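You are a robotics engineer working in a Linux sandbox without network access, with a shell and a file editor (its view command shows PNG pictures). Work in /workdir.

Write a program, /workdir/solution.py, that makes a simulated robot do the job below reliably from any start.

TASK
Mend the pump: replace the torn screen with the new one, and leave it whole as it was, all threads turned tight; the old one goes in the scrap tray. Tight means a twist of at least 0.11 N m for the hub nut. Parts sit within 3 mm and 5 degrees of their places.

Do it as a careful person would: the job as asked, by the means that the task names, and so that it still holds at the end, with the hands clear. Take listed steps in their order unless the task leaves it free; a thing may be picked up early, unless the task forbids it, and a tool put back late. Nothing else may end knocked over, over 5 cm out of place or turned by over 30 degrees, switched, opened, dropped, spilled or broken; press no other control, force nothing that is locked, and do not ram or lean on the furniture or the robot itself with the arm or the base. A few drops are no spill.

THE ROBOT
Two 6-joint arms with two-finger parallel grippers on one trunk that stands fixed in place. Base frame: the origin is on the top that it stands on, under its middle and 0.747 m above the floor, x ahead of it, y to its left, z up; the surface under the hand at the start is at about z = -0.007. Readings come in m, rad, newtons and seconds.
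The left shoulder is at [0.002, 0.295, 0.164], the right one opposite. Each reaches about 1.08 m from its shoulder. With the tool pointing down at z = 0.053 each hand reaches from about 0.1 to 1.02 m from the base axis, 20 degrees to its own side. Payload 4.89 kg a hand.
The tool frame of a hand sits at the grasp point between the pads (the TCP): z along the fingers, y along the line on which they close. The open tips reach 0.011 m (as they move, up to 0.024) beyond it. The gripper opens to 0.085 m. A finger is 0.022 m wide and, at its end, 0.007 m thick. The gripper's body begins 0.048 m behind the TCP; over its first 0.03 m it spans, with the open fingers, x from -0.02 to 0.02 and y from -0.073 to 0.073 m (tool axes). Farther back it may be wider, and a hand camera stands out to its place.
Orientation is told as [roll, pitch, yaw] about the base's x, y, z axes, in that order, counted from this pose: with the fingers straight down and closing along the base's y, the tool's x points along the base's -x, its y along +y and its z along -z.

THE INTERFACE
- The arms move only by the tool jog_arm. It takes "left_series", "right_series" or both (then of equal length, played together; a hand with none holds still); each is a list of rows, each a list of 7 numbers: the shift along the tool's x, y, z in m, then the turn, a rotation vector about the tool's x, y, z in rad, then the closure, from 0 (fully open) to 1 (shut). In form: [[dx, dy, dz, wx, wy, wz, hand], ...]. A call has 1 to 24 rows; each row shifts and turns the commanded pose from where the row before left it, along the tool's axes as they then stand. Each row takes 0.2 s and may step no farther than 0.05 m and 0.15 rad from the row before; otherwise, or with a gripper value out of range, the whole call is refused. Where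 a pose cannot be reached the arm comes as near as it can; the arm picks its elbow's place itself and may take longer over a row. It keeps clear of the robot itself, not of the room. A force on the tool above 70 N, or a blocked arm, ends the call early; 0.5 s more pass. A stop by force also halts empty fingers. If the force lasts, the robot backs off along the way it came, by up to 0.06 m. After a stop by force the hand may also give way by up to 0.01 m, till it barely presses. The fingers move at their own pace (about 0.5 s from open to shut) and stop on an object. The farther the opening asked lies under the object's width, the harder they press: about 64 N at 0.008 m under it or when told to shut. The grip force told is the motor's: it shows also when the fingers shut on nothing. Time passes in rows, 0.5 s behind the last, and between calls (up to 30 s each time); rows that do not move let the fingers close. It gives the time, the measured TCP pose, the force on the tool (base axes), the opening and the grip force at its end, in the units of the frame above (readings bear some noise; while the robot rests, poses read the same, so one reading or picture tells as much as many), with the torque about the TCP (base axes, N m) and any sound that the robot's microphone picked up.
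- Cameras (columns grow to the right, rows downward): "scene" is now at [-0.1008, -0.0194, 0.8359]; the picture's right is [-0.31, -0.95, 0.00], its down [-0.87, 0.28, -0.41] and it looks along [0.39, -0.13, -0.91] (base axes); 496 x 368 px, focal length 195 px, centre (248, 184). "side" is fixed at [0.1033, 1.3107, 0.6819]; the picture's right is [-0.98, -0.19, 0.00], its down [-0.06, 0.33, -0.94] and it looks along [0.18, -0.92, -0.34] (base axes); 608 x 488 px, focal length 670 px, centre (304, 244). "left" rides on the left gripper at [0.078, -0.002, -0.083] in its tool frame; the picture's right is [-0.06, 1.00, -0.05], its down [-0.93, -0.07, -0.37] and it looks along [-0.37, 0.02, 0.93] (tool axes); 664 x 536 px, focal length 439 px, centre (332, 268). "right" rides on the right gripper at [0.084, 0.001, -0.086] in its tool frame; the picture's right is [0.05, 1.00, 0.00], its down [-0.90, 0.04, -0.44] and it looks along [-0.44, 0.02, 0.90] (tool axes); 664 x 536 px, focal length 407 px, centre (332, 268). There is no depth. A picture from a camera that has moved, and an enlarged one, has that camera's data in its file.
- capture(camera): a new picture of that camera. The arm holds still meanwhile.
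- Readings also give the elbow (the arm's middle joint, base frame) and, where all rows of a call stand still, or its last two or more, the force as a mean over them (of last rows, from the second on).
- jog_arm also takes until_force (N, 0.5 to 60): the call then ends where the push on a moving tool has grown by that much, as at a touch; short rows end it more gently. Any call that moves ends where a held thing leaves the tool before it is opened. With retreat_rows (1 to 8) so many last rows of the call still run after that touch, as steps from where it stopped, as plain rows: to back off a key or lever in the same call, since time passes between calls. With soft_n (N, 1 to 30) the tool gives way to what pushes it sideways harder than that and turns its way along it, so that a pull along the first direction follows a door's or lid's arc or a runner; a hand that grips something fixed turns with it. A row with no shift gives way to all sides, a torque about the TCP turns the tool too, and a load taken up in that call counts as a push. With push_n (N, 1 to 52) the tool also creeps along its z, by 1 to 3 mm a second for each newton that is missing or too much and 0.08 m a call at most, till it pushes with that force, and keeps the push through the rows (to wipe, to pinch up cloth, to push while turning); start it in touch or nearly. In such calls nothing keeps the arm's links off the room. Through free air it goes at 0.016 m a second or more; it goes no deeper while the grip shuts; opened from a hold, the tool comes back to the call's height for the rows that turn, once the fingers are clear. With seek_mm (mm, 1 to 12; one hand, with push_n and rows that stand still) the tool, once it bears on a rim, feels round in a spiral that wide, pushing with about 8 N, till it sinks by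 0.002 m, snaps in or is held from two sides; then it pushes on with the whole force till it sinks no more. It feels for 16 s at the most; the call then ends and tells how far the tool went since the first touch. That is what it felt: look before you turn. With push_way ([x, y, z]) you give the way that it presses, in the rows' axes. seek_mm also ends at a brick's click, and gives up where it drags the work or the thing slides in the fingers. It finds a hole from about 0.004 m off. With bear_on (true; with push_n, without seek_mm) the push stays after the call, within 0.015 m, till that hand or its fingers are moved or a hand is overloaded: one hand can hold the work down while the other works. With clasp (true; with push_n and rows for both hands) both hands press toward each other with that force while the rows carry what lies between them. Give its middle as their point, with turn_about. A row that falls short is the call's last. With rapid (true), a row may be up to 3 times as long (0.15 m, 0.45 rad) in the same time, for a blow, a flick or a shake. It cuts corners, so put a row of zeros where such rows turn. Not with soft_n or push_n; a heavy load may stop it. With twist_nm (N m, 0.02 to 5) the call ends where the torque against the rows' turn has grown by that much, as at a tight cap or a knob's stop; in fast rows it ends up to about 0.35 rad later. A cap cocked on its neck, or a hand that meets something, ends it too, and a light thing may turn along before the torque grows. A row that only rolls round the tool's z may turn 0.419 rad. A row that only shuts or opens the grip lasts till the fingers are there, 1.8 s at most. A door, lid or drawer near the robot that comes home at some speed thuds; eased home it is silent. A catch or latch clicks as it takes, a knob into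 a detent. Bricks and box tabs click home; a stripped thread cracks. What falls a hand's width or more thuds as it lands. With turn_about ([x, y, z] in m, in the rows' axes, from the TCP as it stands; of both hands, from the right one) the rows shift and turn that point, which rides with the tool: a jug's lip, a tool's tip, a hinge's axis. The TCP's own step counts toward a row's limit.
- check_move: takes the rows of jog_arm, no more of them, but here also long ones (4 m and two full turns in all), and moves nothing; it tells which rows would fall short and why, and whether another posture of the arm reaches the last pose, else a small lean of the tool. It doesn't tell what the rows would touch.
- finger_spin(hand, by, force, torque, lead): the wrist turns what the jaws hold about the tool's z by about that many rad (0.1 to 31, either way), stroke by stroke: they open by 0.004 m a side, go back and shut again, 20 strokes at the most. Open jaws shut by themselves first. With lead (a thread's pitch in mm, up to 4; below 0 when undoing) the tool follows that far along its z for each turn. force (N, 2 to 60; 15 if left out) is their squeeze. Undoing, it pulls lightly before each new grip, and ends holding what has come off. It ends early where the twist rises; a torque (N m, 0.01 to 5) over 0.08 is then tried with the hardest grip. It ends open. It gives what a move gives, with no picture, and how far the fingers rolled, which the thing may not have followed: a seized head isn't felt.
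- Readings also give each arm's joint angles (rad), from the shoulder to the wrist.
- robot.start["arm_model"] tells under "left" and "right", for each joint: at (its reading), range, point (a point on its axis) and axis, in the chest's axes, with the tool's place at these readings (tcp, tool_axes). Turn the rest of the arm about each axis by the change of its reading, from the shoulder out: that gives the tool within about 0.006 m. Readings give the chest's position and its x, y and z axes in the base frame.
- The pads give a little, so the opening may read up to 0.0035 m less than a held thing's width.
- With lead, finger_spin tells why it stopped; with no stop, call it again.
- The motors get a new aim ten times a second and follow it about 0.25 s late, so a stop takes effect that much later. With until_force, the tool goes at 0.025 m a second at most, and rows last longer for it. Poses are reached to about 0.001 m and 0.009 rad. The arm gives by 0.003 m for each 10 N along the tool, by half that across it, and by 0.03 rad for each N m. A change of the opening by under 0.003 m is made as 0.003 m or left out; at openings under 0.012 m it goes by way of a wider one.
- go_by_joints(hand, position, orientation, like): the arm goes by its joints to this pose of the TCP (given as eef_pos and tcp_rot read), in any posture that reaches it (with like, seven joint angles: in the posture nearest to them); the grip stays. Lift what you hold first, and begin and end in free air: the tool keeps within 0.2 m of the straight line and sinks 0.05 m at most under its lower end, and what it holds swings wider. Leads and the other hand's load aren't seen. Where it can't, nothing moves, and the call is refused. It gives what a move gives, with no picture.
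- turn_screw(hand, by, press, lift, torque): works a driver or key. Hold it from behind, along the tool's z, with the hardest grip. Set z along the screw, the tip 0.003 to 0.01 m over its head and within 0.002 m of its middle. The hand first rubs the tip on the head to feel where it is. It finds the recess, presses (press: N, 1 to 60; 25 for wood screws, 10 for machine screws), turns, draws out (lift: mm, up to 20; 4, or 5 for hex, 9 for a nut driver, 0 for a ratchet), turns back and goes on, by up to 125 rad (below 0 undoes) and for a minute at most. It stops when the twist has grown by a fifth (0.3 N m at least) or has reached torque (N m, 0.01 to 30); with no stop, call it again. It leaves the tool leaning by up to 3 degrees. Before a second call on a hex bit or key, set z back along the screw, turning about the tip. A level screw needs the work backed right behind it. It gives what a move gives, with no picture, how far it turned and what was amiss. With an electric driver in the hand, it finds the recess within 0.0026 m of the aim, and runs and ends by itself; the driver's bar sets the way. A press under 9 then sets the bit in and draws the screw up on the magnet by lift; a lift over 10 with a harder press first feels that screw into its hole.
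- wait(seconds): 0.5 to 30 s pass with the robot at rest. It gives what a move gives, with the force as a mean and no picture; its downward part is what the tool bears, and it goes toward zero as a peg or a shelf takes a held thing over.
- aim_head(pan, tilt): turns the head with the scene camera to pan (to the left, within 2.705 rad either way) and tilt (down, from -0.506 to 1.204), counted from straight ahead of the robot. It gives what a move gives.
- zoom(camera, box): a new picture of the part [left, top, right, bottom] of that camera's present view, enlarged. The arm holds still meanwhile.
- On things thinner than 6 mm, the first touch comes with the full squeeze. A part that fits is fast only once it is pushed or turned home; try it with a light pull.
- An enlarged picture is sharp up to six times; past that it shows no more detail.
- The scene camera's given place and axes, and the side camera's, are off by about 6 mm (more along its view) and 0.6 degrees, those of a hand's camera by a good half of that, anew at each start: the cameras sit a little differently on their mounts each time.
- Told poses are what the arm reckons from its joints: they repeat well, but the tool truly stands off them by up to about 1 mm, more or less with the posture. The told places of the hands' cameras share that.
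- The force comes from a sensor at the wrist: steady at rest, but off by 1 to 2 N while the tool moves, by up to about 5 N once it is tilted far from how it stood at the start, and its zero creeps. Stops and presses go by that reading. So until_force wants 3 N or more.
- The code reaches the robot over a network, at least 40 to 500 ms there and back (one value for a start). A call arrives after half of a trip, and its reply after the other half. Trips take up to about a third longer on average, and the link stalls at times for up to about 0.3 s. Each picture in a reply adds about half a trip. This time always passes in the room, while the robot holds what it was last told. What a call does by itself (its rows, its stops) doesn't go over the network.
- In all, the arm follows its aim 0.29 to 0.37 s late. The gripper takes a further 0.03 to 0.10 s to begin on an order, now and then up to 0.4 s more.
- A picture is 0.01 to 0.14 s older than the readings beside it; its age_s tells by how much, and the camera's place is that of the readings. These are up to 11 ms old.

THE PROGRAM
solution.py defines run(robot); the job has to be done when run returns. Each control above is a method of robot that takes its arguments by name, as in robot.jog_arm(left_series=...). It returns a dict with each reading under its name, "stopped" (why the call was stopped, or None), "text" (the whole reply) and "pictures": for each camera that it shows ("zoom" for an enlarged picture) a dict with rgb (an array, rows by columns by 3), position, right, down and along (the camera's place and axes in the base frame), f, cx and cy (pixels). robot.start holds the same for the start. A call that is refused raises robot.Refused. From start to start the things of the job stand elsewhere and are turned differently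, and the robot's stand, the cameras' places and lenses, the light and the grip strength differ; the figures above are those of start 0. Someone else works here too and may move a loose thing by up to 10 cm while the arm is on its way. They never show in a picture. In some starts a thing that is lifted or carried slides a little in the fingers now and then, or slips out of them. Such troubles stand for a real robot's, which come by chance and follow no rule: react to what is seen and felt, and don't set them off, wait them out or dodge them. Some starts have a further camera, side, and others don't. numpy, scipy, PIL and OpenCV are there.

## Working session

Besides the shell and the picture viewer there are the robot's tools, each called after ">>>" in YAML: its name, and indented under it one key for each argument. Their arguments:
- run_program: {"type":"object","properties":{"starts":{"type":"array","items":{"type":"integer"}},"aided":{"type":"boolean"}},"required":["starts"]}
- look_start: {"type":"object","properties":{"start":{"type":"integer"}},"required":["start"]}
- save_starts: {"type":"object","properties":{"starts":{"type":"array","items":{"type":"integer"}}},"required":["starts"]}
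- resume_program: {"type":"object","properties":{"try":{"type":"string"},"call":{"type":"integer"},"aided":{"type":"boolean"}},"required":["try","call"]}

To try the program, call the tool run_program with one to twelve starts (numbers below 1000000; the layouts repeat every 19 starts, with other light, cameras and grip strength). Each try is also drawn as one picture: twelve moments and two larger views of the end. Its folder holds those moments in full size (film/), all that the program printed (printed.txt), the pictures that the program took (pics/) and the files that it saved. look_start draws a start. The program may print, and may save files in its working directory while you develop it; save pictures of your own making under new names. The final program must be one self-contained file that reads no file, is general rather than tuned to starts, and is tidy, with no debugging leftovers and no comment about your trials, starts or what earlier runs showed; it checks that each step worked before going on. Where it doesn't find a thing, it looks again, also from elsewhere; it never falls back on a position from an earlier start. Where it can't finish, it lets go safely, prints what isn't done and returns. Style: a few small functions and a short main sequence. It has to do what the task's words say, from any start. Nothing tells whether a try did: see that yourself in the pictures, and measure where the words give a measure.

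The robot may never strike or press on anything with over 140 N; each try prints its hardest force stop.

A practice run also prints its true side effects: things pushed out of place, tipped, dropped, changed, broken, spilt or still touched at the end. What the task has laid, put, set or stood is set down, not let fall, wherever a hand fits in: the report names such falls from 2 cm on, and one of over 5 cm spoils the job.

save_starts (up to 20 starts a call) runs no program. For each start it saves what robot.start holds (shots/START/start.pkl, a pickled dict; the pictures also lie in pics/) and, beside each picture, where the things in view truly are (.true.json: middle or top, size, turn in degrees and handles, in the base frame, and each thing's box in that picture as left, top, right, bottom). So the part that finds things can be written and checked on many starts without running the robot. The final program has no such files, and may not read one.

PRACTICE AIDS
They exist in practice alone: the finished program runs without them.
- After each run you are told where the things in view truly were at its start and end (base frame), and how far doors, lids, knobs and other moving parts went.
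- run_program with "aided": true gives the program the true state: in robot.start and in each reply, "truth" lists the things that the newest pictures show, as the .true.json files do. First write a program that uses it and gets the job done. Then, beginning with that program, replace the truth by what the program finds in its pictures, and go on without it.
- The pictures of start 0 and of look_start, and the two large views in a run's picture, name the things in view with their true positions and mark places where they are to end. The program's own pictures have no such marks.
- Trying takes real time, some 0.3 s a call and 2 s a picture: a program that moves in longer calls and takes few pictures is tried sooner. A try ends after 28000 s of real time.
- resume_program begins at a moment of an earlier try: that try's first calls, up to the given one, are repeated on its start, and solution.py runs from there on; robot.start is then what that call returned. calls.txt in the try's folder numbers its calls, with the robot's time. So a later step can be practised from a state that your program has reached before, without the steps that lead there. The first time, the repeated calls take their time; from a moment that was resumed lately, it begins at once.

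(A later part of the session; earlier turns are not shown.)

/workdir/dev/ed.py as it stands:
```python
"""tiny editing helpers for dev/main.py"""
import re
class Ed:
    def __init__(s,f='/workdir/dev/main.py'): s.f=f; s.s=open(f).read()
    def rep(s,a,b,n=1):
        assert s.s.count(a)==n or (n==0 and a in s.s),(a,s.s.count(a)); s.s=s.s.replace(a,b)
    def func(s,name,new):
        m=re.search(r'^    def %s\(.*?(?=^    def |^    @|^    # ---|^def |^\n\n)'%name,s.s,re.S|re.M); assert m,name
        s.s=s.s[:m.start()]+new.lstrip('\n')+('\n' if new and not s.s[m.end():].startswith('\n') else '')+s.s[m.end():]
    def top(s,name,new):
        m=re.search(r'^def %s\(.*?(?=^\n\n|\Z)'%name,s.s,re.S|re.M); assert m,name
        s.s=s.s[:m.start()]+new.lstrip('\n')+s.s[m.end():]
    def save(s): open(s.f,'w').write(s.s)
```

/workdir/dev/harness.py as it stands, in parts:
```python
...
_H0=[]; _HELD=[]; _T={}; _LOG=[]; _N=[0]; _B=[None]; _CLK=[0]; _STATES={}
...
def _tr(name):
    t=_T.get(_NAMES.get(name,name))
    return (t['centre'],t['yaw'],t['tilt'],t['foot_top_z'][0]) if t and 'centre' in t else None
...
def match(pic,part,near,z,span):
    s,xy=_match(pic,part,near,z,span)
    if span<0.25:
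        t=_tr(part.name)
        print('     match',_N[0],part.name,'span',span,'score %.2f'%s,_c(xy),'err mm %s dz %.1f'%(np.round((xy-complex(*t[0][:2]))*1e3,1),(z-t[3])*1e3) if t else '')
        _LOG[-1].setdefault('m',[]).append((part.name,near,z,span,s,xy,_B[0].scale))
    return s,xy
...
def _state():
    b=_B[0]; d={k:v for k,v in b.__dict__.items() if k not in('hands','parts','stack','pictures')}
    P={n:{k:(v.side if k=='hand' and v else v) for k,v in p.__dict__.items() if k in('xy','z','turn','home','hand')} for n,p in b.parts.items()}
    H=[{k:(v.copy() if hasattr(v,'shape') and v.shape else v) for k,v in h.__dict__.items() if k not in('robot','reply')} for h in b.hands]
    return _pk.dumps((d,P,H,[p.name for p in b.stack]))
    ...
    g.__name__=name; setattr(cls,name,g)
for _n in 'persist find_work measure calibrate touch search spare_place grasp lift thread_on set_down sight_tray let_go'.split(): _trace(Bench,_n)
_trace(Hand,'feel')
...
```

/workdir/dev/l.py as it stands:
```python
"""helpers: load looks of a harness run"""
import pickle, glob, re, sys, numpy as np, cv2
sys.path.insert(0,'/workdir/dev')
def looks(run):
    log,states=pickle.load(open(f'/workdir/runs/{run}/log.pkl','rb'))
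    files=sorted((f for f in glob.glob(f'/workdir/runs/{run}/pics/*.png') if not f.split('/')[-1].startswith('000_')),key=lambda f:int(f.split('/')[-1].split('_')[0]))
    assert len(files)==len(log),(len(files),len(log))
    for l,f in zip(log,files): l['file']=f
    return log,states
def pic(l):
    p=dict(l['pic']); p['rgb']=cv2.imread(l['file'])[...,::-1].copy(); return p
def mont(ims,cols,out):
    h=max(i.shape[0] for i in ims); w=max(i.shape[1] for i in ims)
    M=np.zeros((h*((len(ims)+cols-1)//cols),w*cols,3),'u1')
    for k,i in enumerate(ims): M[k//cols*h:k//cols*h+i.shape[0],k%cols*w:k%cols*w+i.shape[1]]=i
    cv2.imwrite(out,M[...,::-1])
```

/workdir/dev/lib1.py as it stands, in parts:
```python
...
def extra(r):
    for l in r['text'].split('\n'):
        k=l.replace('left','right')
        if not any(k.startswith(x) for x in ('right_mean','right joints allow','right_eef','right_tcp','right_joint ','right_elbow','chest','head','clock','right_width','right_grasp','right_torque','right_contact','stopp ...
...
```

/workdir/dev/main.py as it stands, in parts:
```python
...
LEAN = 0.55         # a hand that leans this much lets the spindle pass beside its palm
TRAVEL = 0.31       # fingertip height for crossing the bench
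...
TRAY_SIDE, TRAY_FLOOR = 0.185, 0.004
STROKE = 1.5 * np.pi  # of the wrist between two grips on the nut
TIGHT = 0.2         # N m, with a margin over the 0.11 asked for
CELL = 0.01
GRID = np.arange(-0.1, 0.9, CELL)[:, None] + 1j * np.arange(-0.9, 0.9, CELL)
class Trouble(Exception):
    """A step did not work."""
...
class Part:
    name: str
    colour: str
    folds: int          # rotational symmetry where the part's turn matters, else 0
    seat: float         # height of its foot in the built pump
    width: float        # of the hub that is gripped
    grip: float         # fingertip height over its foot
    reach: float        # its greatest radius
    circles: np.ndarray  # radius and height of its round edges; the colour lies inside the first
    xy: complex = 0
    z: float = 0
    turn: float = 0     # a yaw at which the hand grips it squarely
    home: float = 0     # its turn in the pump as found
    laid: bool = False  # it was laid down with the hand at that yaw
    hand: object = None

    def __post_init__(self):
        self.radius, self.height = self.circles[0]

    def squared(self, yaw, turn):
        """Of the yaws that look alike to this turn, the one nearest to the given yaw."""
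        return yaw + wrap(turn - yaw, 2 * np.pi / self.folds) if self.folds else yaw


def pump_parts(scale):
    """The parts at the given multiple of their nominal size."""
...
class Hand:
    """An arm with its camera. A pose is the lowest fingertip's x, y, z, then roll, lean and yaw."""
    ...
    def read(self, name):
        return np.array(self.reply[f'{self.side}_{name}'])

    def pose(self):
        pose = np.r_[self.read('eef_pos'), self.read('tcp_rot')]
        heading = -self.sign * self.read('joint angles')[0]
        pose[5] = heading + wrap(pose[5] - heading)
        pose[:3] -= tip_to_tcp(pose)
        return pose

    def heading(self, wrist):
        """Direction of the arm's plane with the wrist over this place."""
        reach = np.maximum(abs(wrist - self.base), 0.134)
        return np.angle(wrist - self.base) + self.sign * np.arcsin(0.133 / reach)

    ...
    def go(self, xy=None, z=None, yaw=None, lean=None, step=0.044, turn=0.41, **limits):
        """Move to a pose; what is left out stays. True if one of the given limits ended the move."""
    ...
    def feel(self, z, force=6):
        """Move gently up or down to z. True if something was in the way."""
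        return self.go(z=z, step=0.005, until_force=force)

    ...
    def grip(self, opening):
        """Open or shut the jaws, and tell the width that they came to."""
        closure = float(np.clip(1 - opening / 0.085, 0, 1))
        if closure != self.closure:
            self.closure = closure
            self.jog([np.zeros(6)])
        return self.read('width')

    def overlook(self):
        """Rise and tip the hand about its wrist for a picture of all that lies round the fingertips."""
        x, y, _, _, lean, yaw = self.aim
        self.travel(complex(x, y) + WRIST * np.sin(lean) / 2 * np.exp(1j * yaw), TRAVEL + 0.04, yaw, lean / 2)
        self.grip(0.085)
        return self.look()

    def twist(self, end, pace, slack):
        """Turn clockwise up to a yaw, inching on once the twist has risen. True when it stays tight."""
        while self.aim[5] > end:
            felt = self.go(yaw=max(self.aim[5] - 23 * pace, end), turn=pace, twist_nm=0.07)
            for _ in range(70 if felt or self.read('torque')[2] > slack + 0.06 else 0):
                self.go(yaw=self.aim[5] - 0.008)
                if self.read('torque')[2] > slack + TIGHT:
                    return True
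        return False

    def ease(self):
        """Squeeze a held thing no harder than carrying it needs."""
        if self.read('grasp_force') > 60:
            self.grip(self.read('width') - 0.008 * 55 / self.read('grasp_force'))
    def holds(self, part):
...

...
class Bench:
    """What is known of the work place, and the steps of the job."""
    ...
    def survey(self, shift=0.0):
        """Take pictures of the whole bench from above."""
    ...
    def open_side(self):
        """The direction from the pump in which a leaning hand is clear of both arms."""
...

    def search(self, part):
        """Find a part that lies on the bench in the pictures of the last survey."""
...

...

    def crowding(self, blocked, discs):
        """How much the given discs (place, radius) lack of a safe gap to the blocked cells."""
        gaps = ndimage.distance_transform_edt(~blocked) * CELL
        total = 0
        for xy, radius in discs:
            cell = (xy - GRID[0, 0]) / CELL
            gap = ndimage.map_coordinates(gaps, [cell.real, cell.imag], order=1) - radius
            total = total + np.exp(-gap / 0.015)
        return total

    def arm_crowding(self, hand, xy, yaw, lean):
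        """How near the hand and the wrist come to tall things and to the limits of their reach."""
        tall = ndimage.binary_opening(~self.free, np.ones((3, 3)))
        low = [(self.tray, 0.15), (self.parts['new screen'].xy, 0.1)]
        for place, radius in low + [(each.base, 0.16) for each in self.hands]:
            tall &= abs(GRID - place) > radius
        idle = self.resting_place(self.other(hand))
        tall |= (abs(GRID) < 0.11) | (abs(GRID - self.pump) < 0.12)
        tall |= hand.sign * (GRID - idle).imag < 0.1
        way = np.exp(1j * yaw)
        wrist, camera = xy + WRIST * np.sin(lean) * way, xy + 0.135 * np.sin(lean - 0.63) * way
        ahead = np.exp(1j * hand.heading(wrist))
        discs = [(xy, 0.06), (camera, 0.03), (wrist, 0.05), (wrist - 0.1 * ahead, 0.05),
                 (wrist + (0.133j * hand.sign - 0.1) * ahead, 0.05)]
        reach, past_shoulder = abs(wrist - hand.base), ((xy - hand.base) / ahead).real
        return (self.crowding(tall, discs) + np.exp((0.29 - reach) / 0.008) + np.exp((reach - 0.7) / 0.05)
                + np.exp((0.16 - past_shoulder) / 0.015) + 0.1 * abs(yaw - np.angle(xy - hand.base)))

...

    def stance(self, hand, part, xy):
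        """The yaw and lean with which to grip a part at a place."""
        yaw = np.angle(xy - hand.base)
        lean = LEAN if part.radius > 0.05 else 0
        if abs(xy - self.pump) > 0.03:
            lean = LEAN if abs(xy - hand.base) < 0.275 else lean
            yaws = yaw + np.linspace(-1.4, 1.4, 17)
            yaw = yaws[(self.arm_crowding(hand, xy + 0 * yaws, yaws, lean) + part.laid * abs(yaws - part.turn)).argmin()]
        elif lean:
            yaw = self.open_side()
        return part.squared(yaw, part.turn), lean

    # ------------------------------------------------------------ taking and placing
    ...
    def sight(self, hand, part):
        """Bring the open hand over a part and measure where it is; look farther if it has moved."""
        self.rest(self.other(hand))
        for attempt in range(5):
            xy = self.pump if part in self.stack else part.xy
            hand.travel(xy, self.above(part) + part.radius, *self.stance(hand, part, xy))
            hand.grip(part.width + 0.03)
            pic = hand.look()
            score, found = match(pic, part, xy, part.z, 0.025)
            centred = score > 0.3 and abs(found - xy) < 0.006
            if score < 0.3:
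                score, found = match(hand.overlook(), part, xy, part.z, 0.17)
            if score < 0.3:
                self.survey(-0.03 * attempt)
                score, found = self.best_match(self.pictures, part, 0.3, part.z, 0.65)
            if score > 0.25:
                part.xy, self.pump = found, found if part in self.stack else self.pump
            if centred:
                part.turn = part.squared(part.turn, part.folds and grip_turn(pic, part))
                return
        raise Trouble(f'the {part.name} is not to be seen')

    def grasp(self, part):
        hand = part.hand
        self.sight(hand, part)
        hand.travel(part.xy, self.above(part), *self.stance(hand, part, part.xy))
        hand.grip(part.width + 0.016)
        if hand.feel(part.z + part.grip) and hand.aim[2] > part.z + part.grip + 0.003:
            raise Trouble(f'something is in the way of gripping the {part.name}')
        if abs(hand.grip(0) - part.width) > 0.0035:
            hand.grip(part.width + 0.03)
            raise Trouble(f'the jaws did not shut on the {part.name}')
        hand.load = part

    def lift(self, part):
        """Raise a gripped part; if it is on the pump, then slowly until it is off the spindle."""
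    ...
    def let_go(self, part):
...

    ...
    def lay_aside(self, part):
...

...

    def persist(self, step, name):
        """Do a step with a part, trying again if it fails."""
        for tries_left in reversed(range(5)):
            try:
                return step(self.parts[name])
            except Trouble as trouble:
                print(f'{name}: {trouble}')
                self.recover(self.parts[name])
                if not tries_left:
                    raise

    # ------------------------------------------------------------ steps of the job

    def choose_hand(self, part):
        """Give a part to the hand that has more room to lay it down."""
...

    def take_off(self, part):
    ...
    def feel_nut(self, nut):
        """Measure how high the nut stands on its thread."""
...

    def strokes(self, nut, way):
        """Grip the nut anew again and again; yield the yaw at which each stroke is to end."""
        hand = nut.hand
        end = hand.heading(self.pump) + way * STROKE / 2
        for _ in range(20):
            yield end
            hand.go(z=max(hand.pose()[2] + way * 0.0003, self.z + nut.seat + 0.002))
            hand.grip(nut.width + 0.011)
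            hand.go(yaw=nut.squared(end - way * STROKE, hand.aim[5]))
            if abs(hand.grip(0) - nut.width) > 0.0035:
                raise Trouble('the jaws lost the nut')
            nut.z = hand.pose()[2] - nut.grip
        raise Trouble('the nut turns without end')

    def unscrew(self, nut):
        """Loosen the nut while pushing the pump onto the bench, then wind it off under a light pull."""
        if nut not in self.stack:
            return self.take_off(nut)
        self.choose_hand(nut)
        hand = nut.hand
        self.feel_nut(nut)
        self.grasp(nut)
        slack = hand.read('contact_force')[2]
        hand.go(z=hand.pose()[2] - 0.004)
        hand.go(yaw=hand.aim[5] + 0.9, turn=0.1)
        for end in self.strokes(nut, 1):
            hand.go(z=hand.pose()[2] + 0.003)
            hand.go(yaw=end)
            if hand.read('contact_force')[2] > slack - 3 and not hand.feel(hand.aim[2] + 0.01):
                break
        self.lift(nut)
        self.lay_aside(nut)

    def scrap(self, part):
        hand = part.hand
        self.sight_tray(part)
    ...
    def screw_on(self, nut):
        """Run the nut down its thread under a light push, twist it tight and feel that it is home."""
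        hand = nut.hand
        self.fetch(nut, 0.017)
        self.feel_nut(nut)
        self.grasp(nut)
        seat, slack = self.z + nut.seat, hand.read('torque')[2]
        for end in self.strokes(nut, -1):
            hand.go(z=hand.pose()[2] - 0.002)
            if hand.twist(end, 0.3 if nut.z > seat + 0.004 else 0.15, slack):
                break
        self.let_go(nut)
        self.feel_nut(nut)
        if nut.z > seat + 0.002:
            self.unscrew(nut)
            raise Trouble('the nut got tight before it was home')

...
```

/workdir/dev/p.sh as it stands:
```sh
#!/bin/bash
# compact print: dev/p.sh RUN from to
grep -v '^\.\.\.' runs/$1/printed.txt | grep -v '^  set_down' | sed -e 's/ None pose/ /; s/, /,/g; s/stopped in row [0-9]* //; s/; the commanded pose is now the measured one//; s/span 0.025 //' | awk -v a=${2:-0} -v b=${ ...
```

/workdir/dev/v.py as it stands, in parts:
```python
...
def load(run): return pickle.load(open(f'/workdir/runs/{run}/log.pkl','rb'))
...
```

```bash
cd /workdir && dev/p.sh 022_start21 60 135 200 | head -30; echo; dev/p.sh 022_start24 312 362 200 | head -40
```

```text
     match 61 cap span 0.04 score 0.63 (0.3111,0.0992) err mm (-1.9-1.8j) dz -0.1
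     match 63 cap span 0.04 score 0.65 (0.3126,0.0983) err mm (-0.4-2.7j) dz -0.1
     match 65 cap span 0.04 score 0.62 (0.3140,0.1017) err mm (1+0.7j) dz -0.1
  calibrate 65  left (0.3123,0.1007) [ 0.7  0.6 -1. ] ([0.313,0.101,0.157],-83.0,0,0.147)
  search 65 new screen  (0.2335,-0.1139) ([0.237,-0.111,0.007],121.0,0,-0.002)
     turn spray arm -82.8 err 0.2
  measure 67   (0.3123,0.1007) (0.3010,0.3780) z -0.0020 scale 1.027 cpu 7.1 ([0.314,0.101,0.077],-83.0,0,-0.002) [0.156,0.158,0.159]
== call 67 t 114.3 pull_off ('cap',)
     match 72 cap score 0.64 (0.3125,0.1007) err mm (-0.5-0.3j) dz -0.1
    feel 75  left False pose [0.3129,0.1004,0.1481,0.0,0.0,-0.901] F [0.9,0.1,0.2] Tz 0.01 w 0.0373 0.0 
  grasp 76 cap left  [0.3127,0.1003,0.1484,0.0,-0.002,-0.901] F [-0.2,0.1,0.8] Tz -0.01 w 0.0209 64.8 ([0.313,0.101,0.157],-83.0,0,0.147)
    feel 82  right True pose [0.3215,0.0361,0.1207,-0.005,0.801,-1.138] F [1.8,-1.0,2.9] Tz 0.15 w 0.0 51.7 
cap: the cap does not come off
  let_go 95 cap left  [0.3121,0.1007,0.1813,-0.003,-0.004,-0.897] F [0.5,0.2,-0.6] Tz -0.02 w 0.0376 0.1 ([0.297,0.122,0.157],-84.0,0,0.147)
     match 99 cap score 0.58 (0.2969,0.1220) err mm (-0.1+0j) dz -0.1
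     match 101 cap score 0.64 (0.2971,0.1218) err mm (0.1-0.2j) dz -0.1
    feel 105  left False pose [0.2975,0.1217,0.1489,0.009,0.0,-0.899] F [0.7,-0.3,0.0] Tz 0.03 w 0.0376 0.2 
  grasp 106 cap left  [0.2973,0.1215,0.1486,0.007,0.0,-0.899] F [-0.5,-1.6,0.5] Tz 0.01 w 0.0209 65.0 ([0.297,0.122,0.157],-84.0,0,0.147)
    feel 111  right True pose [0.3058,0.058,0.1206,-0.005,0.798,-1.129] F [2.4,-1.0,4.4] Tz 0.18 w 0.0 52.5 
cap: the cap does not come off
  let_go 124 cap left  [0.2972,0.1213,0.1825,0.004,-0.002,-0.899] F [1.0,0.0,-0.6] Tz -0.01 w 0.0376 0.1 ([0.297,0.124,0.157],-79.0,0,0.147)
     match 128 cap score 0.66 (0.2965,0.1244) err mm (-0.5+0.4j) dz -0.1
    feel 131  left False pose [0.2963,0.1245,0.148,0.004,-0.002,-0.899] F [0.7,0.1,0.5] Tz 0.02 w 0.0376 0.0 
  grasp 132 cap left  [0.2962,0.1246,0.1482,0.004,-0.002,-0.899] F [0.3,0.4,1.3] Tz 0.03 w 0.0212 65.0 ([0.297,0.124,0.157],-79.0,0,0.147)

     match 314 guard score 0.70 (0.2872,0.0629) err mm (-0.8+0.9j) dz 1.1
     turn guard 30.8 err 0.3
     match 320 ring score 0.76 (0.1202,0.1211) err mm (0.2+1.1j) dz 0.4
   !! MOVED 321 bearing ring [0.12,0.12,0.005] -> [0.166,0.072,0.005] -106.0 0
    feel 323  left False pose [0.1202,0.1208,0.0014,0.004,-0.002,-1.367] F [-0.6,0.3,-0.3] Tz 0.03 w 0.0454 0.0 
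ring: the jaws did not shut on the ring
     match 330 guard score 0.71 (0.2873,0.0631) err mm (-0.7+1.1j) dz 1.1
     turn guard 30.8 err 0.3
     match 335 ring score 0.00 (0.1441,0.0971) err mm (-26.9+31.1j) dz 0.4
     match 339 ring span 0.17 score 0.83 (0.1700,0.0668) err mm (-1+0.8j) dz 0.4
     match 344 ring score 0.75 (0.1714,0.0674) err mm (0.4+1.4j) dz 0.4
    feel 347  left True pose [0.17,0.0676,0.0238,0.0,-0.005,-1.255] F [-4.1,1.1,-1.7] Tz 0.07 w 0.0443 0.0 
ring: something is in the way of gripping the ring
     match 353 guard score 0.70 (0.2876,0.0630) err mm (-0.4+1j) dz 1.1
     turn guard 29.8 err 0.3
     match 359 ring score 0.76 (0.1714,0.0673) err mm (0.4+1.3j) dz 0.4
    feel 362  left True pose [0.1705,0.0665,0.0257,0.005,-0.004,-1.262] F [-2.9,1.3,-1.1] Tz 0.02 w 0.0446 0.0 
ring: something is in the way of gripping the ring
```

View /workdir/runs/022_start21/film.png

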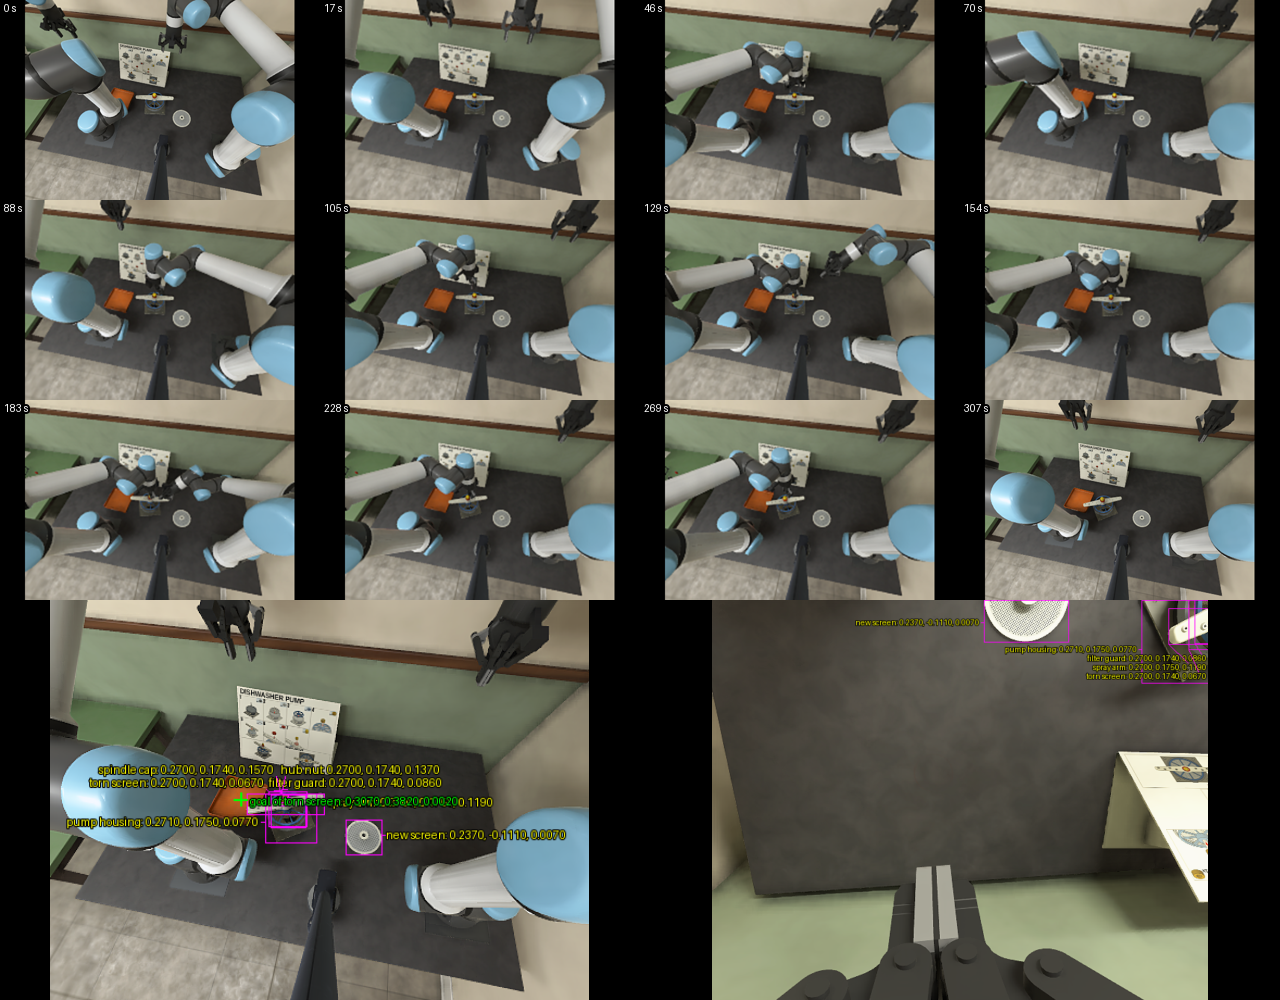

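```bash
cd /workdir && python3 - <<'E'
import sys,glob
sys.path.insert(0,'dev')
from l import *
for d in sorted(glob.glob('runs/022*_start*')):
    log,_=pickle.load(open(d+'/log.pkl','rb'))
    ys=[];
    for l in log:
        t=l['truth'].get('pump housing')
        if t and (not ys or abs(ys[-1][1]-t['yaw'])>1.5 or np.hypot(*(np.array(ys[-1][2])-t['centre'][:2]))>0.0025): ys.append((l['n'],t['yaw'],t['centre'][:2]))
    print(d,ys if len(ys)>1 else '')
E
dev/p.sh 022_start25 66 135 200 | head -24; echo; dev/p.sh 022_start20 140 204 200 | grep -v spare_place| head -40
```

```text
runs/022_start19 [(4, -169.0, [0.295, -0.122]), (530, -170.0, [0.292, -0.123])]
runs/022_start20 
runs/022_start21 [(4, -83.0, [0.314, 0.101]), (99, -77.0, [0.298, 0.122]), (128, -73.0, [0.298, 0.125]), (154, -65.0, [0.29, 0.142]), (182, -61.0, [0.281, 0.158])]
runs/022_start22 
runs/022_start23 
runs/022_start24 
runs/022_start25 [(4, -89.0, [0.154, 0.099]), (107, -89.0, [0.153, 0.107]), (184, -75.0, [0.153, 0.108])]
runs/022_start26 
runs/022_start28 
runs/022_start29 
runs/022_start30 
runs/022_start31 
     match 71 cap score 0.60 (0.1526,0.0989) err mm (-0.4-0.1j) dz -0.0
    feel 75  left False pose [0.153,0.0987,0.1385,-0.003,0.002,-1.286] F [-0.4,0.4,0.6] Tz 0.0 w 0.0367 0.1 
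  grasp 76 cap left  [0.153,0.0987,0.1387,-0.005,0.0,-1.286] F [-0.6,0.4,1.3] Tz 0.01 w 0.02 97.1 ([0.153,0.099,0.147],-90.0,0,0.137)
    feel 82  right True pose [0.1535,0.0371,0.1109,0.005,0.803,-1.124] F [0.3,0.3,3.4] Tz 0.0 w 0.0 62.1 
   | 87 heard: pop
    feel 93  left False pose [0.1527,0.0984,0.1563,-0.003,0.0,-1.286] F [-0.3,0.2,0.1] Tz -0.03 w 0.02 51.3 
  lift 94 cap left  [0.1534,0.0989,0.3101,-0.003,0.002,-1.286] F [0.5,-0.1,-0.6] Tz -0.03 w 0.02 51.4 ([0.153,0.099,0.318],-90.0,1,0.308)
  spare_place 94 cap left cost 1.64 (0.3600,0.2100) -0.61
    feel 98  left True pose [0.3603,0.2101,-0.0034,0.0,0.007,-0.611] F [0.1,-0.1,1.2] Tz 0.01 w 0.02 50.9 
  let_go 100 cap left  [0.3602,0.2104,0.0447,0.0,0.005,-0.611] F [-0.2,-0.1,-0.2] Tz -0.05 w 0.0364 0.1 ([0.36,0.21,0.004],-52.0,0,-0.005)
== call 100 t 187.6 unscrew ('nut',)
  spare_place 100 nut left cost 2.91 (0.4000,-0.0800) -0.97
  spare_place 100 nut right cost 0.15 (0.4000,-0.3300) 0.26
     match 107 nut score 0.48 (0.1516,0.1068) err mm (-0.4-0.2j) dz -0.2
     match 109 nut score 0.50 (0.1519,0.1071) err mm (-0.1+0.1j) dz -0.2
     turn nut 5.6 err 1.1
  touch 114  right 0.13437704761531746 pose [0.1516,0.1073,0.1647,-0.004,0.002,1.569] F [-0.1,-0.5,-0.4] Tz -0.01 w 0.0184 0.0 
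     match 117 nut score 0.49 (0.1518,0.1069) err mm (-0.2-0.1j) dz 0.2
     turn nut 4.5 err -0.0
    feel 120  right False pose [0.1517,0.1075,0.1238,-0.002,0.002,1.647] F [-0.3,-1.0,0.5] Tz 0.02 w 0.0452 0.1 
  grasp 121 nut right  [0.1518,0.1074,0.1241,-0.002,0.0,1.647] F [-0.3,-1.0,0.5] Tz 0.02 w 0.0292 96.3 ([0.152,0.107,0.127],27.0,0,0.12)
     stroke 125 z 0.1244 F [-0.1,-1.0,-9.3] Tz -0.02 w 0.0292 ([0.152,0.107,0.128],134.0,0,0.121)
     stroke 131 z 0.1262 F [0.1,-0.5,-6.6] Tz -0.03 w 0.0292 ([0.152,0.108,0.129],43.0,0,0.122)

     stroke 143 z 0.1554 F [1.7,-0.5,-9.8] Tz -0.03 w 0.0333 ([0.275,0.005,0.155],-23.0,0,0.147)
     stroke 149 z 0.1571 F [-0.2,0.6,-6.6] Tz -0.02 w 0.0333 ([0.275,0.005,0.156],-113.0,0,0.148)
    feel 156  left False pose [0.2748,0.0057,0.1716,-0.003,0.003,1.548] F [-0.4,0.5,-0.4] Tz -0.01 w 0.0333 45.3 
     stroke 156 z 0.1716 F [-0.4,0.5,-0.4] Tz -0.01 w 0.0333 ([0.275,0.006,0.169],157.0,0,0.161)
    feel 157  left False pose [0.275,0.0057,0.1822,-0.003,0.003,1.548] F [-0.2,0.9,-0.4] Tz -0.02 w 0.0333 45.5 
   !! SLID 158 nut [-0.5,-0.2,-5.8,0.0] tcp z 0.3341
  lift 158 nut left  [0.2744,0.0063,0.3103,-0.003,0.002,1.548] F [-0.5,0.8,-0.6] Tz 0.0 w 0.0333 45.9 ([0.275,0.006,0.308],157.0,0,0.3)
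   !! SLID 160 nut [1.5,-18.5,-37.0,10.0] tcp z 0.0711
   | STOP 160 (left hand): the held thing left the tool
nut: (left hand): the held thing left the tool
   !! SLID 161 nut [-0.8,-1.1,-1.9,-10.0] tcp z 0.071
  let_go 162 nut left  [0.3709,0.3691,0.0482,-0.004,-0.005,-0.159] F [-0.6,0.2,0.1] Tz 0.03 w 0.0489 0.1 ([0.368,0.349,0.006],62.0,0,-0.002)
     match 165 nut score 0.67 (0.3668,0.3489) err mm (-1.2-0.1j) dz 0.6
     match 167 nut score 0.66 (0.3666,0.3487) err mm (-1.4-0.3j) dz 0.6
     turn nut 39.1 err -0.4
    feel 170  left False pose [0.3662,0.3485,0.0024,0.0,0.0,-0.1] F [-0.6,0.4,0.2] Tz 0.0 w 0.0489 0.0 
  grasp 171 nut left  [0.3661,0.3485,0.0025,0.0,0.0,-0.1] F [-0.2,0.6,0.4] Tz 0.01 w 0.0333 45.4 ([0.368,0.348,0.006],62.0,0,-0.002)
  lift 172 nut left  [0.3662,0.3487,0.3108,0.0,0.002,-0.1] F [-0.8,0.8,-0.3] Tz -0.01 w 0.0333 45.5 ([0.367,0.349,0.315],62.0,0,0.307)
    feel 174  left True pose [0.3696,0.3699,0.0022,0.0,-0.002,-0.155] F [-0.4,0.3,-0.1] Tz 0.0 w 0.0333 45.4 
  let_go 176 nut left  [0.3696,0.3698,0.0488,0.002,-0.004,-0.155] F [-0.3,0.7,-0.2] Tz 0.01 w 0.0492 0.0 ([0.371,0.37,0.006],59.0,0,-0.002)
== call 176 t 285.0 take_off ('spray arm',)
     match 182 spray arm score 0.57 (0.2754,0.0053) err mm (-0.6+0.3j) dz -0.1
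     turn spray arm -51.5 err -0.5
    feel 186  left False pose [0.2757,0.0046,0.1225,-0.002,-0.005,-0.904] F [-0.5,0.8,0.0] Tz -0.01 w 0.0639 0.0 
  grasp 187 spray arm left  [0.2756,0.0046,0.1227,0.0,-0.005,-0.904] F [-1.4,1.0,2.6] Tz -0.01 w 0.0483 45.2 ([0.275,0.005,0.129],129.0,0,0.118)
    feel 188  left False pose [0.2751,0.0052,0.181,-0.002,-0.005,-0.904] F [-0.3,0.4,-2.0] Tz -0.01 w 0.0483 45.7 
   | 189 heard: thud
   !! SLID 189 spray arm [1.6,0.1,-169.2,0.0] tcp z 0.3156
   | STOP 189 (left hand): the held thing left the tool
spray arm: (left hand): the held thing left the tool
  let_go 191 spray arm left  [0.2754,0.0055,0.2919,-0.005,-0.002,-0.904] F [-0.5,0.4,-0.4] Tz 0.01 w 0.0645 0.1 ([0.276,0.005,0.129],129.0,0,0.119)
     match 194 spray arm score 0.59 (0.2750,0.0058) err mm (-1+0.8j) dz -0.1
     turn spray arm -51.3 err -0.3
    feel 197  left False pose [0.2752,0.0054,0.1219,-0.002,-0.002,-0.893] F [-0.6,0.7,0.0] Tz 0.02 w 0.0645 0.0 
  grasp 198 spray arm left  [0.2754,0.0059,0.1219,0.0,-0.004,-0.895] F [-0.6,0.1,0.5] Tz 0.01 w 0.0483 46.1 ([0.275,0.006,0.129],129.0,0,0.119)
    feel 199  left False pose [0.2748,0.0061,0.1812,0.0,-0.004,-0.895] F [-0.5,0.5,-1.6] Tz -0.02 w 0.0483 45.8 
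  lift 200 spray arm left  [0.2748,0.0063,0.3093,0.0,-0.004,-0.895] F [-0.5,0.5,-1.6] Tz 0.0 w 0.0483 45.5 ([0.275,0.006,0.317],129.0,0,0.306)
   !! SLID 202 spray arm [1.0,0.0,-3.5,0.0] tcp z 0.0702
    feel 203  left True pose [0.3503,0.5402,0.0057,0.0,0.0,1.094] F [-0.2,0.9,0.6] Tz 0.01 w 0.048 42.4 
```

```bash
cd /workdir && cat > dev/mk.py <<'E'
"""build solution.py: mk.py [RUN CALL NSTEPS [extra.py]]"""
import sys,pickle,re
src=open('/workdir/dev/main.py').read()+open('/workdir/dev/harness.py').read()
if len(sys.argv)>3:
    run,call,n=sys.argv[1],int(sys.argv[2]),int(sys.argv[3])
    log,states=pickle.load(open(f'/workdir/runs/{run}/log.pkl','rb'))
    k=sorted(states).index(call)
    steps=[(m[1],m[2]) for m in re.finditer(r"\(bench\.(\w+), '([\w ]+)'\)",src)][k:k+n]
    src+=f'''
def _run(robot):
    d,P,H,S=_pk.loads({states[call]!r}); _N[0]={call}
    robot.start=dict(robot.start,arm_model={{h['side']:{{'point':[[h['base'].real,h['base'].imag]]}} for h in H}})
    _T.update({{**{[l for l in log if l['n']<=call][-1]['truth']!r},**_T}}); _H0.append(_tr('housing'))
    b=Bench(robot); b.__dict__.update(d); by={{h.side:h for h in b.hands}}
    for h in H: by[h['side']].__dict__.update(h)
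    b.hands=[by[h['side']] for h in H]; b.parts=pump_parts(b.scale)
    for n,p in P.items(): b.parts[n].__dict__.update(p,hand=by.get(p['hand']))
    b.stack=[b.parts[n] for n in S]
    _test(b)
def _test(b):
    for s,n in {steps!r}: b.persist(getattr(b,s),n)
'''
    for f in sys.argv[4:]: src+=open(f).read()
elif len(sys.argv)>1: src+=open(sys.argv[1]).read()
open('/workdir/solution.py','w').write(src)
compile(src,'solution.py','exec')
E
sed -i "s/if k in('xy','z','turn','home','hand')/if k in('xy','z','turn','home','hand','laid')/" dev/harness.py
python3 - <<'E'
import re,glob,numpy as np
for f in sorted(glob.glob('/workdir/runs/022_*/printed.txt')):
    t=open(f).read(); sc=float(re.search(r'measure.*scale ([\d.]+)',t)[1])
    if 'take_off' not in t: continue
    u=t[t.index('unscrew'):t.index('take_off')]
    z=[(float(m[1]),float(m[2])) for m in re.finditer(r'stroke \d+ z ([\d.]+).*, ([\d.]+)\)',u)][:-1]
    z=np.array(z); k=np.arange(len(z))
    print(f.split('/')[-2],'scale',sc,'n',len(z),'pitch %.2f'%(np.polyfit(k,z[:,1],1)[0]/0.75*1e3),'hand %.2f'%(np.polyfit(k,z[:,0],1)[0]/0.75*1e3))
E
cat > /tmp/e2.py <<'E'
import sys; sys.path.insert(0,'/workdir/dev')
from ed import Ed
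e=Ed()
e.rep('''            helper.go(z=helper.aim[2] - 0.007, step=0.003)
            for _ in range(5):
                hand.go(z=hand.aim[2] + 0.0045, step=0.002)
                if hand.read('contact_force')[2] > slack - 3:
                    break
''','''            pull = 0
            for _ in range(9):
                missing = min(pull + 25, 55) - helper.read('contact_force')[2]
                helper.go(z=helper.aim[2] - 0.0002 * missing, step=0.003)
                hand.go(z=hand.aim[2] + 0.003, step=0.002)
                pull = slack - hand.read('contact_force')[2]
                if pull < 3:
                    break
''')
e.save()
E
python3 /tmp/e2.py
cat > /tmp/x.py <<'E'
_go=Hand.go
def _g(s,*a,**k):
    r=_go(s,*a,**k)
    if k.get('step',1)<0.004: print('   go',_N[0],s.side,*[(h.side,round(h.pose()[2],4),s.reply[h.side+'_contact_force']) for h in _B[0].hands],_tr('housing'))
    return r
Hand.go=_g
E
python3 dev/mk.py 022_start21 67 1 /tmp/x.py
```

```text
022_start19 scale 1.0 n 10 pitch 1.14 hand 0.76
022_start20 scale 1.114 n 6 pitch 1.33 hand 2.48
022_start22 scale 0.977 n 10 pitch 1.16 hand 0.99
022_start23 scale 1.117 n 6 pitch 1.33 hand 1.17
022_start24 scale 1.005 n 6 pitch 1.33 hand 1.13
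022_start25 scale 0.98 n 7 pitch 1.10 hand 2.62
022_start26 scale 1.111 n 7 pitch 1.33 hand 2.14
022_start28 scale 1.13 n 7 pitch 1.33 hand 1.63
022_start29 scale 1.118 n 5 pitch 1.33 hand 1.35
022_start30 scale 1.127 n 6 pitch 1.33 hand 1.06
022_start31 scale 1.059 n 7 pitch 1.10 hand 1.58
```

>>> resume_program:
  try: "022_start21"
  call: 67
  aided: true

```text
start 21: the program ran to its end; ended at 168 s after 39 calls; force stops 0; side effects: none; picture: runs/023_start21/film.png
truly, at the start (base frame, m): pump housing middle [0.314, 0.101, 0.077], turned -83.0 degrees; new screen middle [0.237, -0.111, 0.007], turned 121.0 degrees; filter guard middle [0.313, 0.101, 0.086], turned -83.0 degrees; spray arm middle [0.313, 0.101, 0.119], turned -83.0 degrees; hub nut middle [0.313, 0.101, 0.137], turned -83.0 degrees; spindle cap middle [0.313, 0.101, 0.157], turned -83.0 degrees; torn screen middle [0.313, 0.101, 0.067], turned -83.0 degrees; scrap tray top [0.307, 0.382, 0.002], turned -97.0 degrees; leaflet middle [0.594, 0.241, 0.124], turned -95.0 degrees
truly, at the end (base frame, m): pump housing middle [0.312, 0.105, 0.077], turned -82.0 degrees; new screen middle [0.237, -0.111, 0.007], turned 121.0 degrees; filter guard middle [0.311, 0.106, 0.086], turned -82.0 degrees; spray arm middle [0.311, 0.106, 0.119], turned -82.0 degrees; hub nut middle [0.311, 0.105, 0.137], turned -82.0 degrees; spindle cap middle [0.45, 0.53, 0.008], turned -15.0 degrees; torn screen middle [0.311, 0.106, 0.067], turned -82.0 degrees; scrap tray top [0.307, 0.382, 0.002], turned -97.0 degrees; scrap tray middle [0.307, 0.382, 0.01], turned -97.0 degrees; leaflet middle [0.594, 0.241, 0.124], turned -95.0 degrees
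```

```bash
cd /workdir && dev/p.sh 023_start21 76 100 200
```

```text
  grasp 76 cap left  [0.3128,0.1004,0.1491,0.0,0.0,-0.902] F [-0.8,-0.8,0.3] Tz -0.01 w 0.0209 64.9 ([0.313,0.101,0.157],-83.0,0,0.147)
    feel 82  right True pose [0.3213,0.0355,0.1209,-0.005,0.801,-1.138] F [1.6,-1.1,3.0] Tz 0.14 w 0.0 51.5 
   go 83 right ('left',np.float64(0.1491),[1.0,-0.2,0.0]) ('right',np.float64(0.1195),[0.1,-1.8,11.9]) ([0.314,0.101,0.077],-83.0,0,-0.002)
   go 84 left ('left',np.float64(0.1491),[2.4,-0.9,-9.3]) ('right',np.float64(0.1195),[0.0,-1.8,12.3]) ([0.314,0.101,0.077],-83.0,0,-0.002)
   go 85 right ('left',np.float64(0.1491),[1.8,-0.7,-10.1]) ('right',np.float64(0.1187),[0.1,-1.9,21.4]) ([0.314,0.101,0.077],-83.0,0,-0.002)
   go 86 left ('left',np.float64(0.1492),[2.8,-1.4,-19.3]) ('right',np.float64(0.1187),[-0.1,-4.7,22.2]) ([0.314,0.101,0.077],-83.0,0,-0.002)
   go 87 right ('left',np.float64(0.1492),[2.1,-0.7,-20.2]) ('right',np.float64(0.1181),[-2.4,-5.8,32.7]) ([0.314,0.101,0.077],-83.0,0,-0.002)
   go 88 left ('left',np.float64(0.1492),[4.1,-1.9,-28.6]) ('right',np.float64(0.1181),[-2.0,-5.6,33.0]) ([0.314,0.101,0.077],-83.0,0,-0.002)
   go 89 right ('left',np.float64(0.1492),[3.7,-1.4,-27.8]) ('right',np.float64(0.1173),[-4.8,-7.3,43.2]) ([0.314,0.101,0.077],-83.0,0,-0.002)
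   go 90 left ('left',np.float64(0.1496),[5.7,-3.1,-34.8]) ('right',np.float64(0.1173),[-3.7,-6.2,43.4]) ([0.314,0.101,0.078],-83.0,0,-0.002)
   go 91 right ('left',np.float64(0.1496),[5.8,-3.9,-34.9]) ('right',np.float64(0.117),[-3.1,-4.1,49.1]) ([0.314,0.101,0.078],-83.0,0,-0.002)
   go 92 left ('left',np.float64(0.1501),[6.6,-5.9,-41.2]) ('right',np.float64(0.117),[-3.1,-3.5,48.9]) ([0.313,0.102,0.078],-83.0,1,-0.002)
   go 93 right ('left',np.float64(0.1501),[5.9,-4.3,-41.3]) ('right',np.float64(0.1169),[-3.6,-6.2,52.5]) ([0.313,0.102,0.078],-83.0,1,-0.002)
   | 94 heard: pop
   go 94 left ('left',np.float64(0.1681),[0.2,-0.1,-0.4]) ('right',np.float64(0.1169),[-3.9,7.6,51.7]) ([0.312,0.105,0.077],-82.0,0,-0.002)
    feel 100  left False pose [0.3128,0.1005,0.167,-0.002,0.0,-0.901] F [0.2,-0.2,-0.1] Tz 0.0 w 0.0209 40.2 
```

```bash
cd /workdir && cat > /tmp/e3.py <<'E'
import sys; sys.path.insert(0,'/workdir/dev')
from ed import Ed
e=Ed()
e.rep("min(pull + 25, 55)","min(pull + 25, 56)")
e.rep("0.0002 * missing","0.00033 * missing")
e.rep("STROKE = 1.5 * np.pi  # of the wrist between two grips on the nut\n","PITCH = 0.0012      # of the nut's thread\nSTROKE = 1.5 * np.pi\n")
e.rep('''    hand: object = None
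''','''    blocked: tuple = ()  # yaws at which the hand could not get at it
    hand: object = None
''')
e.func('crowding','''
    def crowding(self, blocked, discs):
        """How much the given discs (place, radius) lack of a safe gap to the blocked cells."""
        gaps = (ndimage.distance_transform_edt(~blocked) - ndimage.distance_transform_edt(blocked) + blocked) * CELL
        total = 0
        for xy, radius in discs:
            cell = (xy - GRID[0, 0]) / CELL
            gap = ndimage.map_coordinates(gaps, [cell.real, cell.imag], order=1) - radius
            total = total + np.exp(-gap / 0.015)
        return total
''')
e.rep('''        discs = [(xy, 0.06), (camera, 0.03), (wrist, 0.05), (wrist - 0.1 * ahead, 0.05),
                 (wrist + (0.133j * hand.sign - 0.1) * ahead, 0.05)]
''','''        discs = [(xy + 0.04j * way, 0.025), (xy - 0.04j * way, 0.025), (camera, 0.03), (wrist, 0.05),
                 (wrist - 0.1 * ahead, 0.05), (wrist + (0.133j * hand.sign - 0.1) * ahead, 0.05)]
''')
e.rep('''                + np.exp((0.16 - past_shoulder) / 0.015) + 0.1 * abs(yaw - np.angle(xy - hand.base)))''',
'''                + np.exp((0.16 - past_shoulder) / 0.015) + np.exp((abs(yaw - hand.heading(wrist)) - 2.4) / 0.1)
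                + 0.1 * abs(yaw - np.angle(xy - hand.base)))''')
e.func('stance','''
    def stance(self, hand, part, xy):
        """The yaw and lean with which to grip a part at a place."""
        yaw, wide = np.angle(xy - hand.base), part.radius > 0.05
        if abs(xy - self.pump) < 0.03:
            return part.squared(self.open_side() if wide else yaw, part.turn), LEAN * wide
        yaws, leans = np.meshgrid(part.squared(yaw + np.linspace(-1.8, 1.8, 21), part.turn), [LEAN * wide, LEAN])
        cost = self.arm_crowding(hand, xy, yaws, leans) + 5 * leans + part.laid * abs(yaws - part.turn)
        for blocked in part.blocked:
            cost += 1000 * (abs(yaws - blocked) < 0.4)
        return yaws.flat[cost.argmin()], leans.flat[cost.argmin()]
''')
e.rep('''        if hand.feel(part.z + part.grip) and hand.aim[2] > part.z + part.grip + 0.003:
''','''        if hand.feel(part.z + part.grip) and hand.aim[2] > part.z + part.grip + 0.003:
            part.blocked += (hand.aim[5],)
''')
e.rep('''            if score > 0.25:
                part.xy, self.pump''','''            if score > 0.25:
                if abs(found - part.xy) > 0.01:
                    part.laid, part.blocked = False, ()
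                part.xy, self.pump''')
e.func('recover','''
    def find_fallen(self, part):
        """See whether a part that has slipped out lies on the bench or has dropped onto the spindle."""
        below = complex(*part.hand.aim[:2])
        pic = part.hand.overlook()
        score, part.xy = match(pic, part, below, self.z, 0.17)
        part.z, part.laid = self.z, False
        if match(pic, part, self.pump, self.z + part.seat, 0.01)[0] > max(score, 0.25):
            part.xy, part.z = self.pump, self.z + part.seat
            self.stack.append(part)
        elif score < 0.3:
            self.survey()
            self.search(part)

    def recover(self, part):
        """After a failed step: put the part down if it is still held, else find where it fell."""
        hand = part.hand
        if hand.holds(part) and part not in self.stack:
            hand.go(z=TRAVEL, step=0.01)
            self.lay_aside(part)
        elif hand.load is part:
            self.let_go(part)
            if part not in self.stack:
                self.find_fallen(part)
''')
e.func('persist','''
    def persist(self, step, name):
        """Do a step with a part, trying again if it fails."""
        part = self.parts[name]
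        for _ in range(6):
            try:
                self.recover(part)
                return step(part)
            except Trouble as trouble:
                print(f'{name}: {trouble}')
        self.recover(part)
        raise Trouble(f'every try with the {name} failed')
''')
e.func('strokes','''
    def strokes(self, nut, way):
        """Grip the nut anew again and again, following its thread; yield the yaw at which each stroke ends."""
        hand = nut.hand
        end = hand.heading(self.pump) + way * STROKE / 2
        for _ in range(20):
            rise = PITCH * self.scale * (end - hand.aim[5]) / (2 * np.pi)
            nut.z = max(nut.z + rise, self.z + nut.seat)
            yield end
            hand.go(z=nut.z + nut.grip)
            hand.grip(nut.width + 0.011)
            hand.go(yaw=nut.squared(end - way * STROKE, hand.aim[5]))
            if abs(hand.grip(0) - nut.width) > 0.0035:
                raise Trouble('the jaws lost the nut')
        raise Trouble('the nut turns without end')
''')
e.func('unscrew','''
    def unscrew(self, nut):
        """Turn the nut back until a light pull lifts it. At first the hand pushes, so that the pump stays put."""
        if nut not in self.stack:
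            return self.take_off(nut)
        self.choose_hand(nut)
        hand = nut.hand
        self.feel_nut(nut)
        self.grasp(nut)
        slack = hand.read('contact_force')[2]
        hand.go(z=hand.aim[2] - 0.004)
        hand.go(yaw=hand.aim[5] + 0.9, turn=0.1)
        hand.go(z=nut.z + nut.grip)
        for end in self.strokes(nut, 1):
            hand.go(yaw=end)
            hand.go(z=hand.pose()[2] + 0.0025)
            if hand.read('contact_force')[2] > slack - 3 and not hand.feel(hand.aim[2] + 0.01):
                break
        self.lift(nut)
        self.lay_aside(nut)
''')
e.rep("0.3 if nut.z > seat + 0.004 else 0.15","0.3 if nut.z > seat + 0.003 else 0.15")
e.func('twist','''
    def twist(self, end, pace, slack):
        """Turn clockwise up to a yaw; once the twist rises, push and inch on. True when it stays tight."""
        while self.aim[5] > end:
            felt = self.go(yaw=max(self.aim[5] - 23 * pace, end), turn=pace, twist_nm=0.07)
            if felt or self.read('torque')[2] > slack + 0.06:
                self.go(z=self.pose()[2] - 0.003)
                for _ in range(70):
                    self.go(yaw=self.aim[5] - 0.008)
                    if self.read('torque')[2] > slack + TIGHT:
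                        return True
        return False
''')
e.save()
h=Ed('/workdir/dev/harness.py')
h.rep("'persist find_work measure calibrate touch search","'persist find_work measure calibrate touch find_fallen search")
h.save()
E
python3 /tmp/e3.py && grep -n '== call' runs/022_start24/printed.txt runs/022_start25/printed.txt | cut -c1-90 | grep -E "ring|nut"; python3 dev/mk.py 022_start25 100 1
```

```text
runs/022_start24/printed.txt:34:== call 103 t 161.6 unscrew ('nut',)
runs/022_start24/printed.txt:71:== call 191 t 307.7 take_off ('ring',)
runs/022_start24/printed.txt:132:== call 311 t 500.5 refit ('ring',)
runs/022_start25/printed.txt:34:== call 100 t 187.6 unscrew ('nut',)
runs/022_start25/printed.txt:74:== call 197 t 374.5 take_off ('ring',)
runs/022_start25/printed.txt:134:== call 320 t 611.1 refit ('ring',)
runs/022_start25/printed.txt:168:== call 394 t 735.0 screw_on ('nut',)
```

>>> resume_program:
  try: "022_start25"
  call: 100
  aided: true

```text
start 25: the program ran to its end; ended at 322 s after 72 calls; force stops 0; side effects: none; picture: runs/024_start25/film.png
truly, at the start (base frame, m): pump housing middle [0.154, 0.099, 0.07], turned -89.0 degrees; new screen middle [0.321, 0.325, 0.003], turned -47.0 degrees; filter guard middle [0.153, 0.099, 0.078], turned -89.0 degrees; spray arm middle [0.153, 0.099, 0.11], turned -89.0 degrees; torn screen middle [0.153, 0.099, 0.061], turned -89.0 degrees; scrap tray top [0.252, -0.121, -0.001], turned -82.0 degrees; leaflet middle [0.56, 0.138, 0.121], turned -77.0 degrees
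truly, at the end (base frame, m): pump housing middle [0.153, 0.108, 0.07], turned -89.0 degrees; new screen middle [0.321, 0.325, 0.003], turned -47.0 degrees; hub nut middle [0.401, -0.33, 0.002], turned 128.0 degrees; scrap tray middle [0.252, -0.121, 0.007], turned -82.0 degrees
```

```bash
cd /workdir && dev/p.sh 024_start25 118 200 160; python3 dev/mk.py 022_start24 311 4
```

```text
    feel 120  right False pose [0.1511,0.1065,0.1237,0.002,-0.003,1.649] F [-0.2,-0.5,0.4] Tz 0.02 w 0.0452 0.1 
  grasp 121 nut right  [0.152,0.1066,0.1242,0.0,-0.003,1.647] F [4.1,-1.3,0.0] Tz 0.03 w 0.0292 95.8 ([0.152,0.107,0.127],27.0,0,0.12)
     stroke 126 z 0.1244 F [2.3,2.5,-4.7] Tz -0.01 w 0.0292 ([0.152,0.107,0.128],134.0,0,0.121)
     stroke 132 z 0.1252 F [2.5,2.0,-4.9] Tz -0.03 w 0.0292 ([0.151,0.107,0.129],44.0,0,0.122)
     stroke 138 z 0.1260 F [2.9,3.2,-5.3] Tz -0.01 w 0.0292 ([0.152,0.107,0.13],-46.0,0,0.123)
     stroke 144 z 0.1268 F [2.8,3.0,-5.1] Tz 0.0 w 0.0292 ([0.152,0.107,0.13],-136.0,0,0.123)
     stroke 150 z 0.1276 F [2.8,2.8,-5.1] Tz -0.01 w 0.0292 ([0.152,0.107,0.131],134.0,0,0.124)
     stroke 156 z 0.1281 F [0.5,0.4,-5.7] Tz 0.04 w 0.0292 ([0.152,0.108,0.132],44.0,0,0.125)
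    feel 163  right False pose [0.1513,0.107,0.1408,-0.004,0.0,3.4982] F [0.0,-0.5,-0.7] Tz 0.01 w 0.0292 97.0 
     stroke 163 z 0.1408 F [0.0,-0.5,-0.7] Tz 0.01 w 0.0292 ([0.151,0.107,0.145],-46.0,0,0.138)
    feel 165  right False pose [0.1514,0.107,0.1566,-0.005,0.002,3.4982] F [-0.5,-0.8,-0.7] Tz 0.0 w 0.0292 51.1 
  lift 166 nut right  [0.1513,0.1058,0.309,-0.004,0.0,3.4982] F [-0.3,-0.6,-0.5] Tz 0.0 w 0.0292 50.9 ([0.151,0.106,0.313],-46.0,0,0.306)
  spare_place 166 nut right cost 0.16 (0.4000,-0.3300) 0.26
    feel 170  right True pose [0.4009,-0.3298,-0.0024,0.002,0.002,0.26] F [0.0,-0.7,1.2] Tz 0.02 w 0.0292 51.1 
  let_go 172 nut right  [0.3998,-0.3296,0.0445,0.002,0.002,0.26] F [0.1,-0.7,-0.3] Tz 0.0 w 0.0452 0.0 ([0.401,-0.33,0.002],128.0,0,-0.005)
FINAL housing moved 1.0 mm 0 deg; cap(231,-142.2,37,0) nut(503,-125.0,-143,0) spray arm(1,0.1,1,0) guard(1,-0.0,0,0) new screen(274,-56.9,42,0)
END t 322.0
                                                                                                                                                                
```

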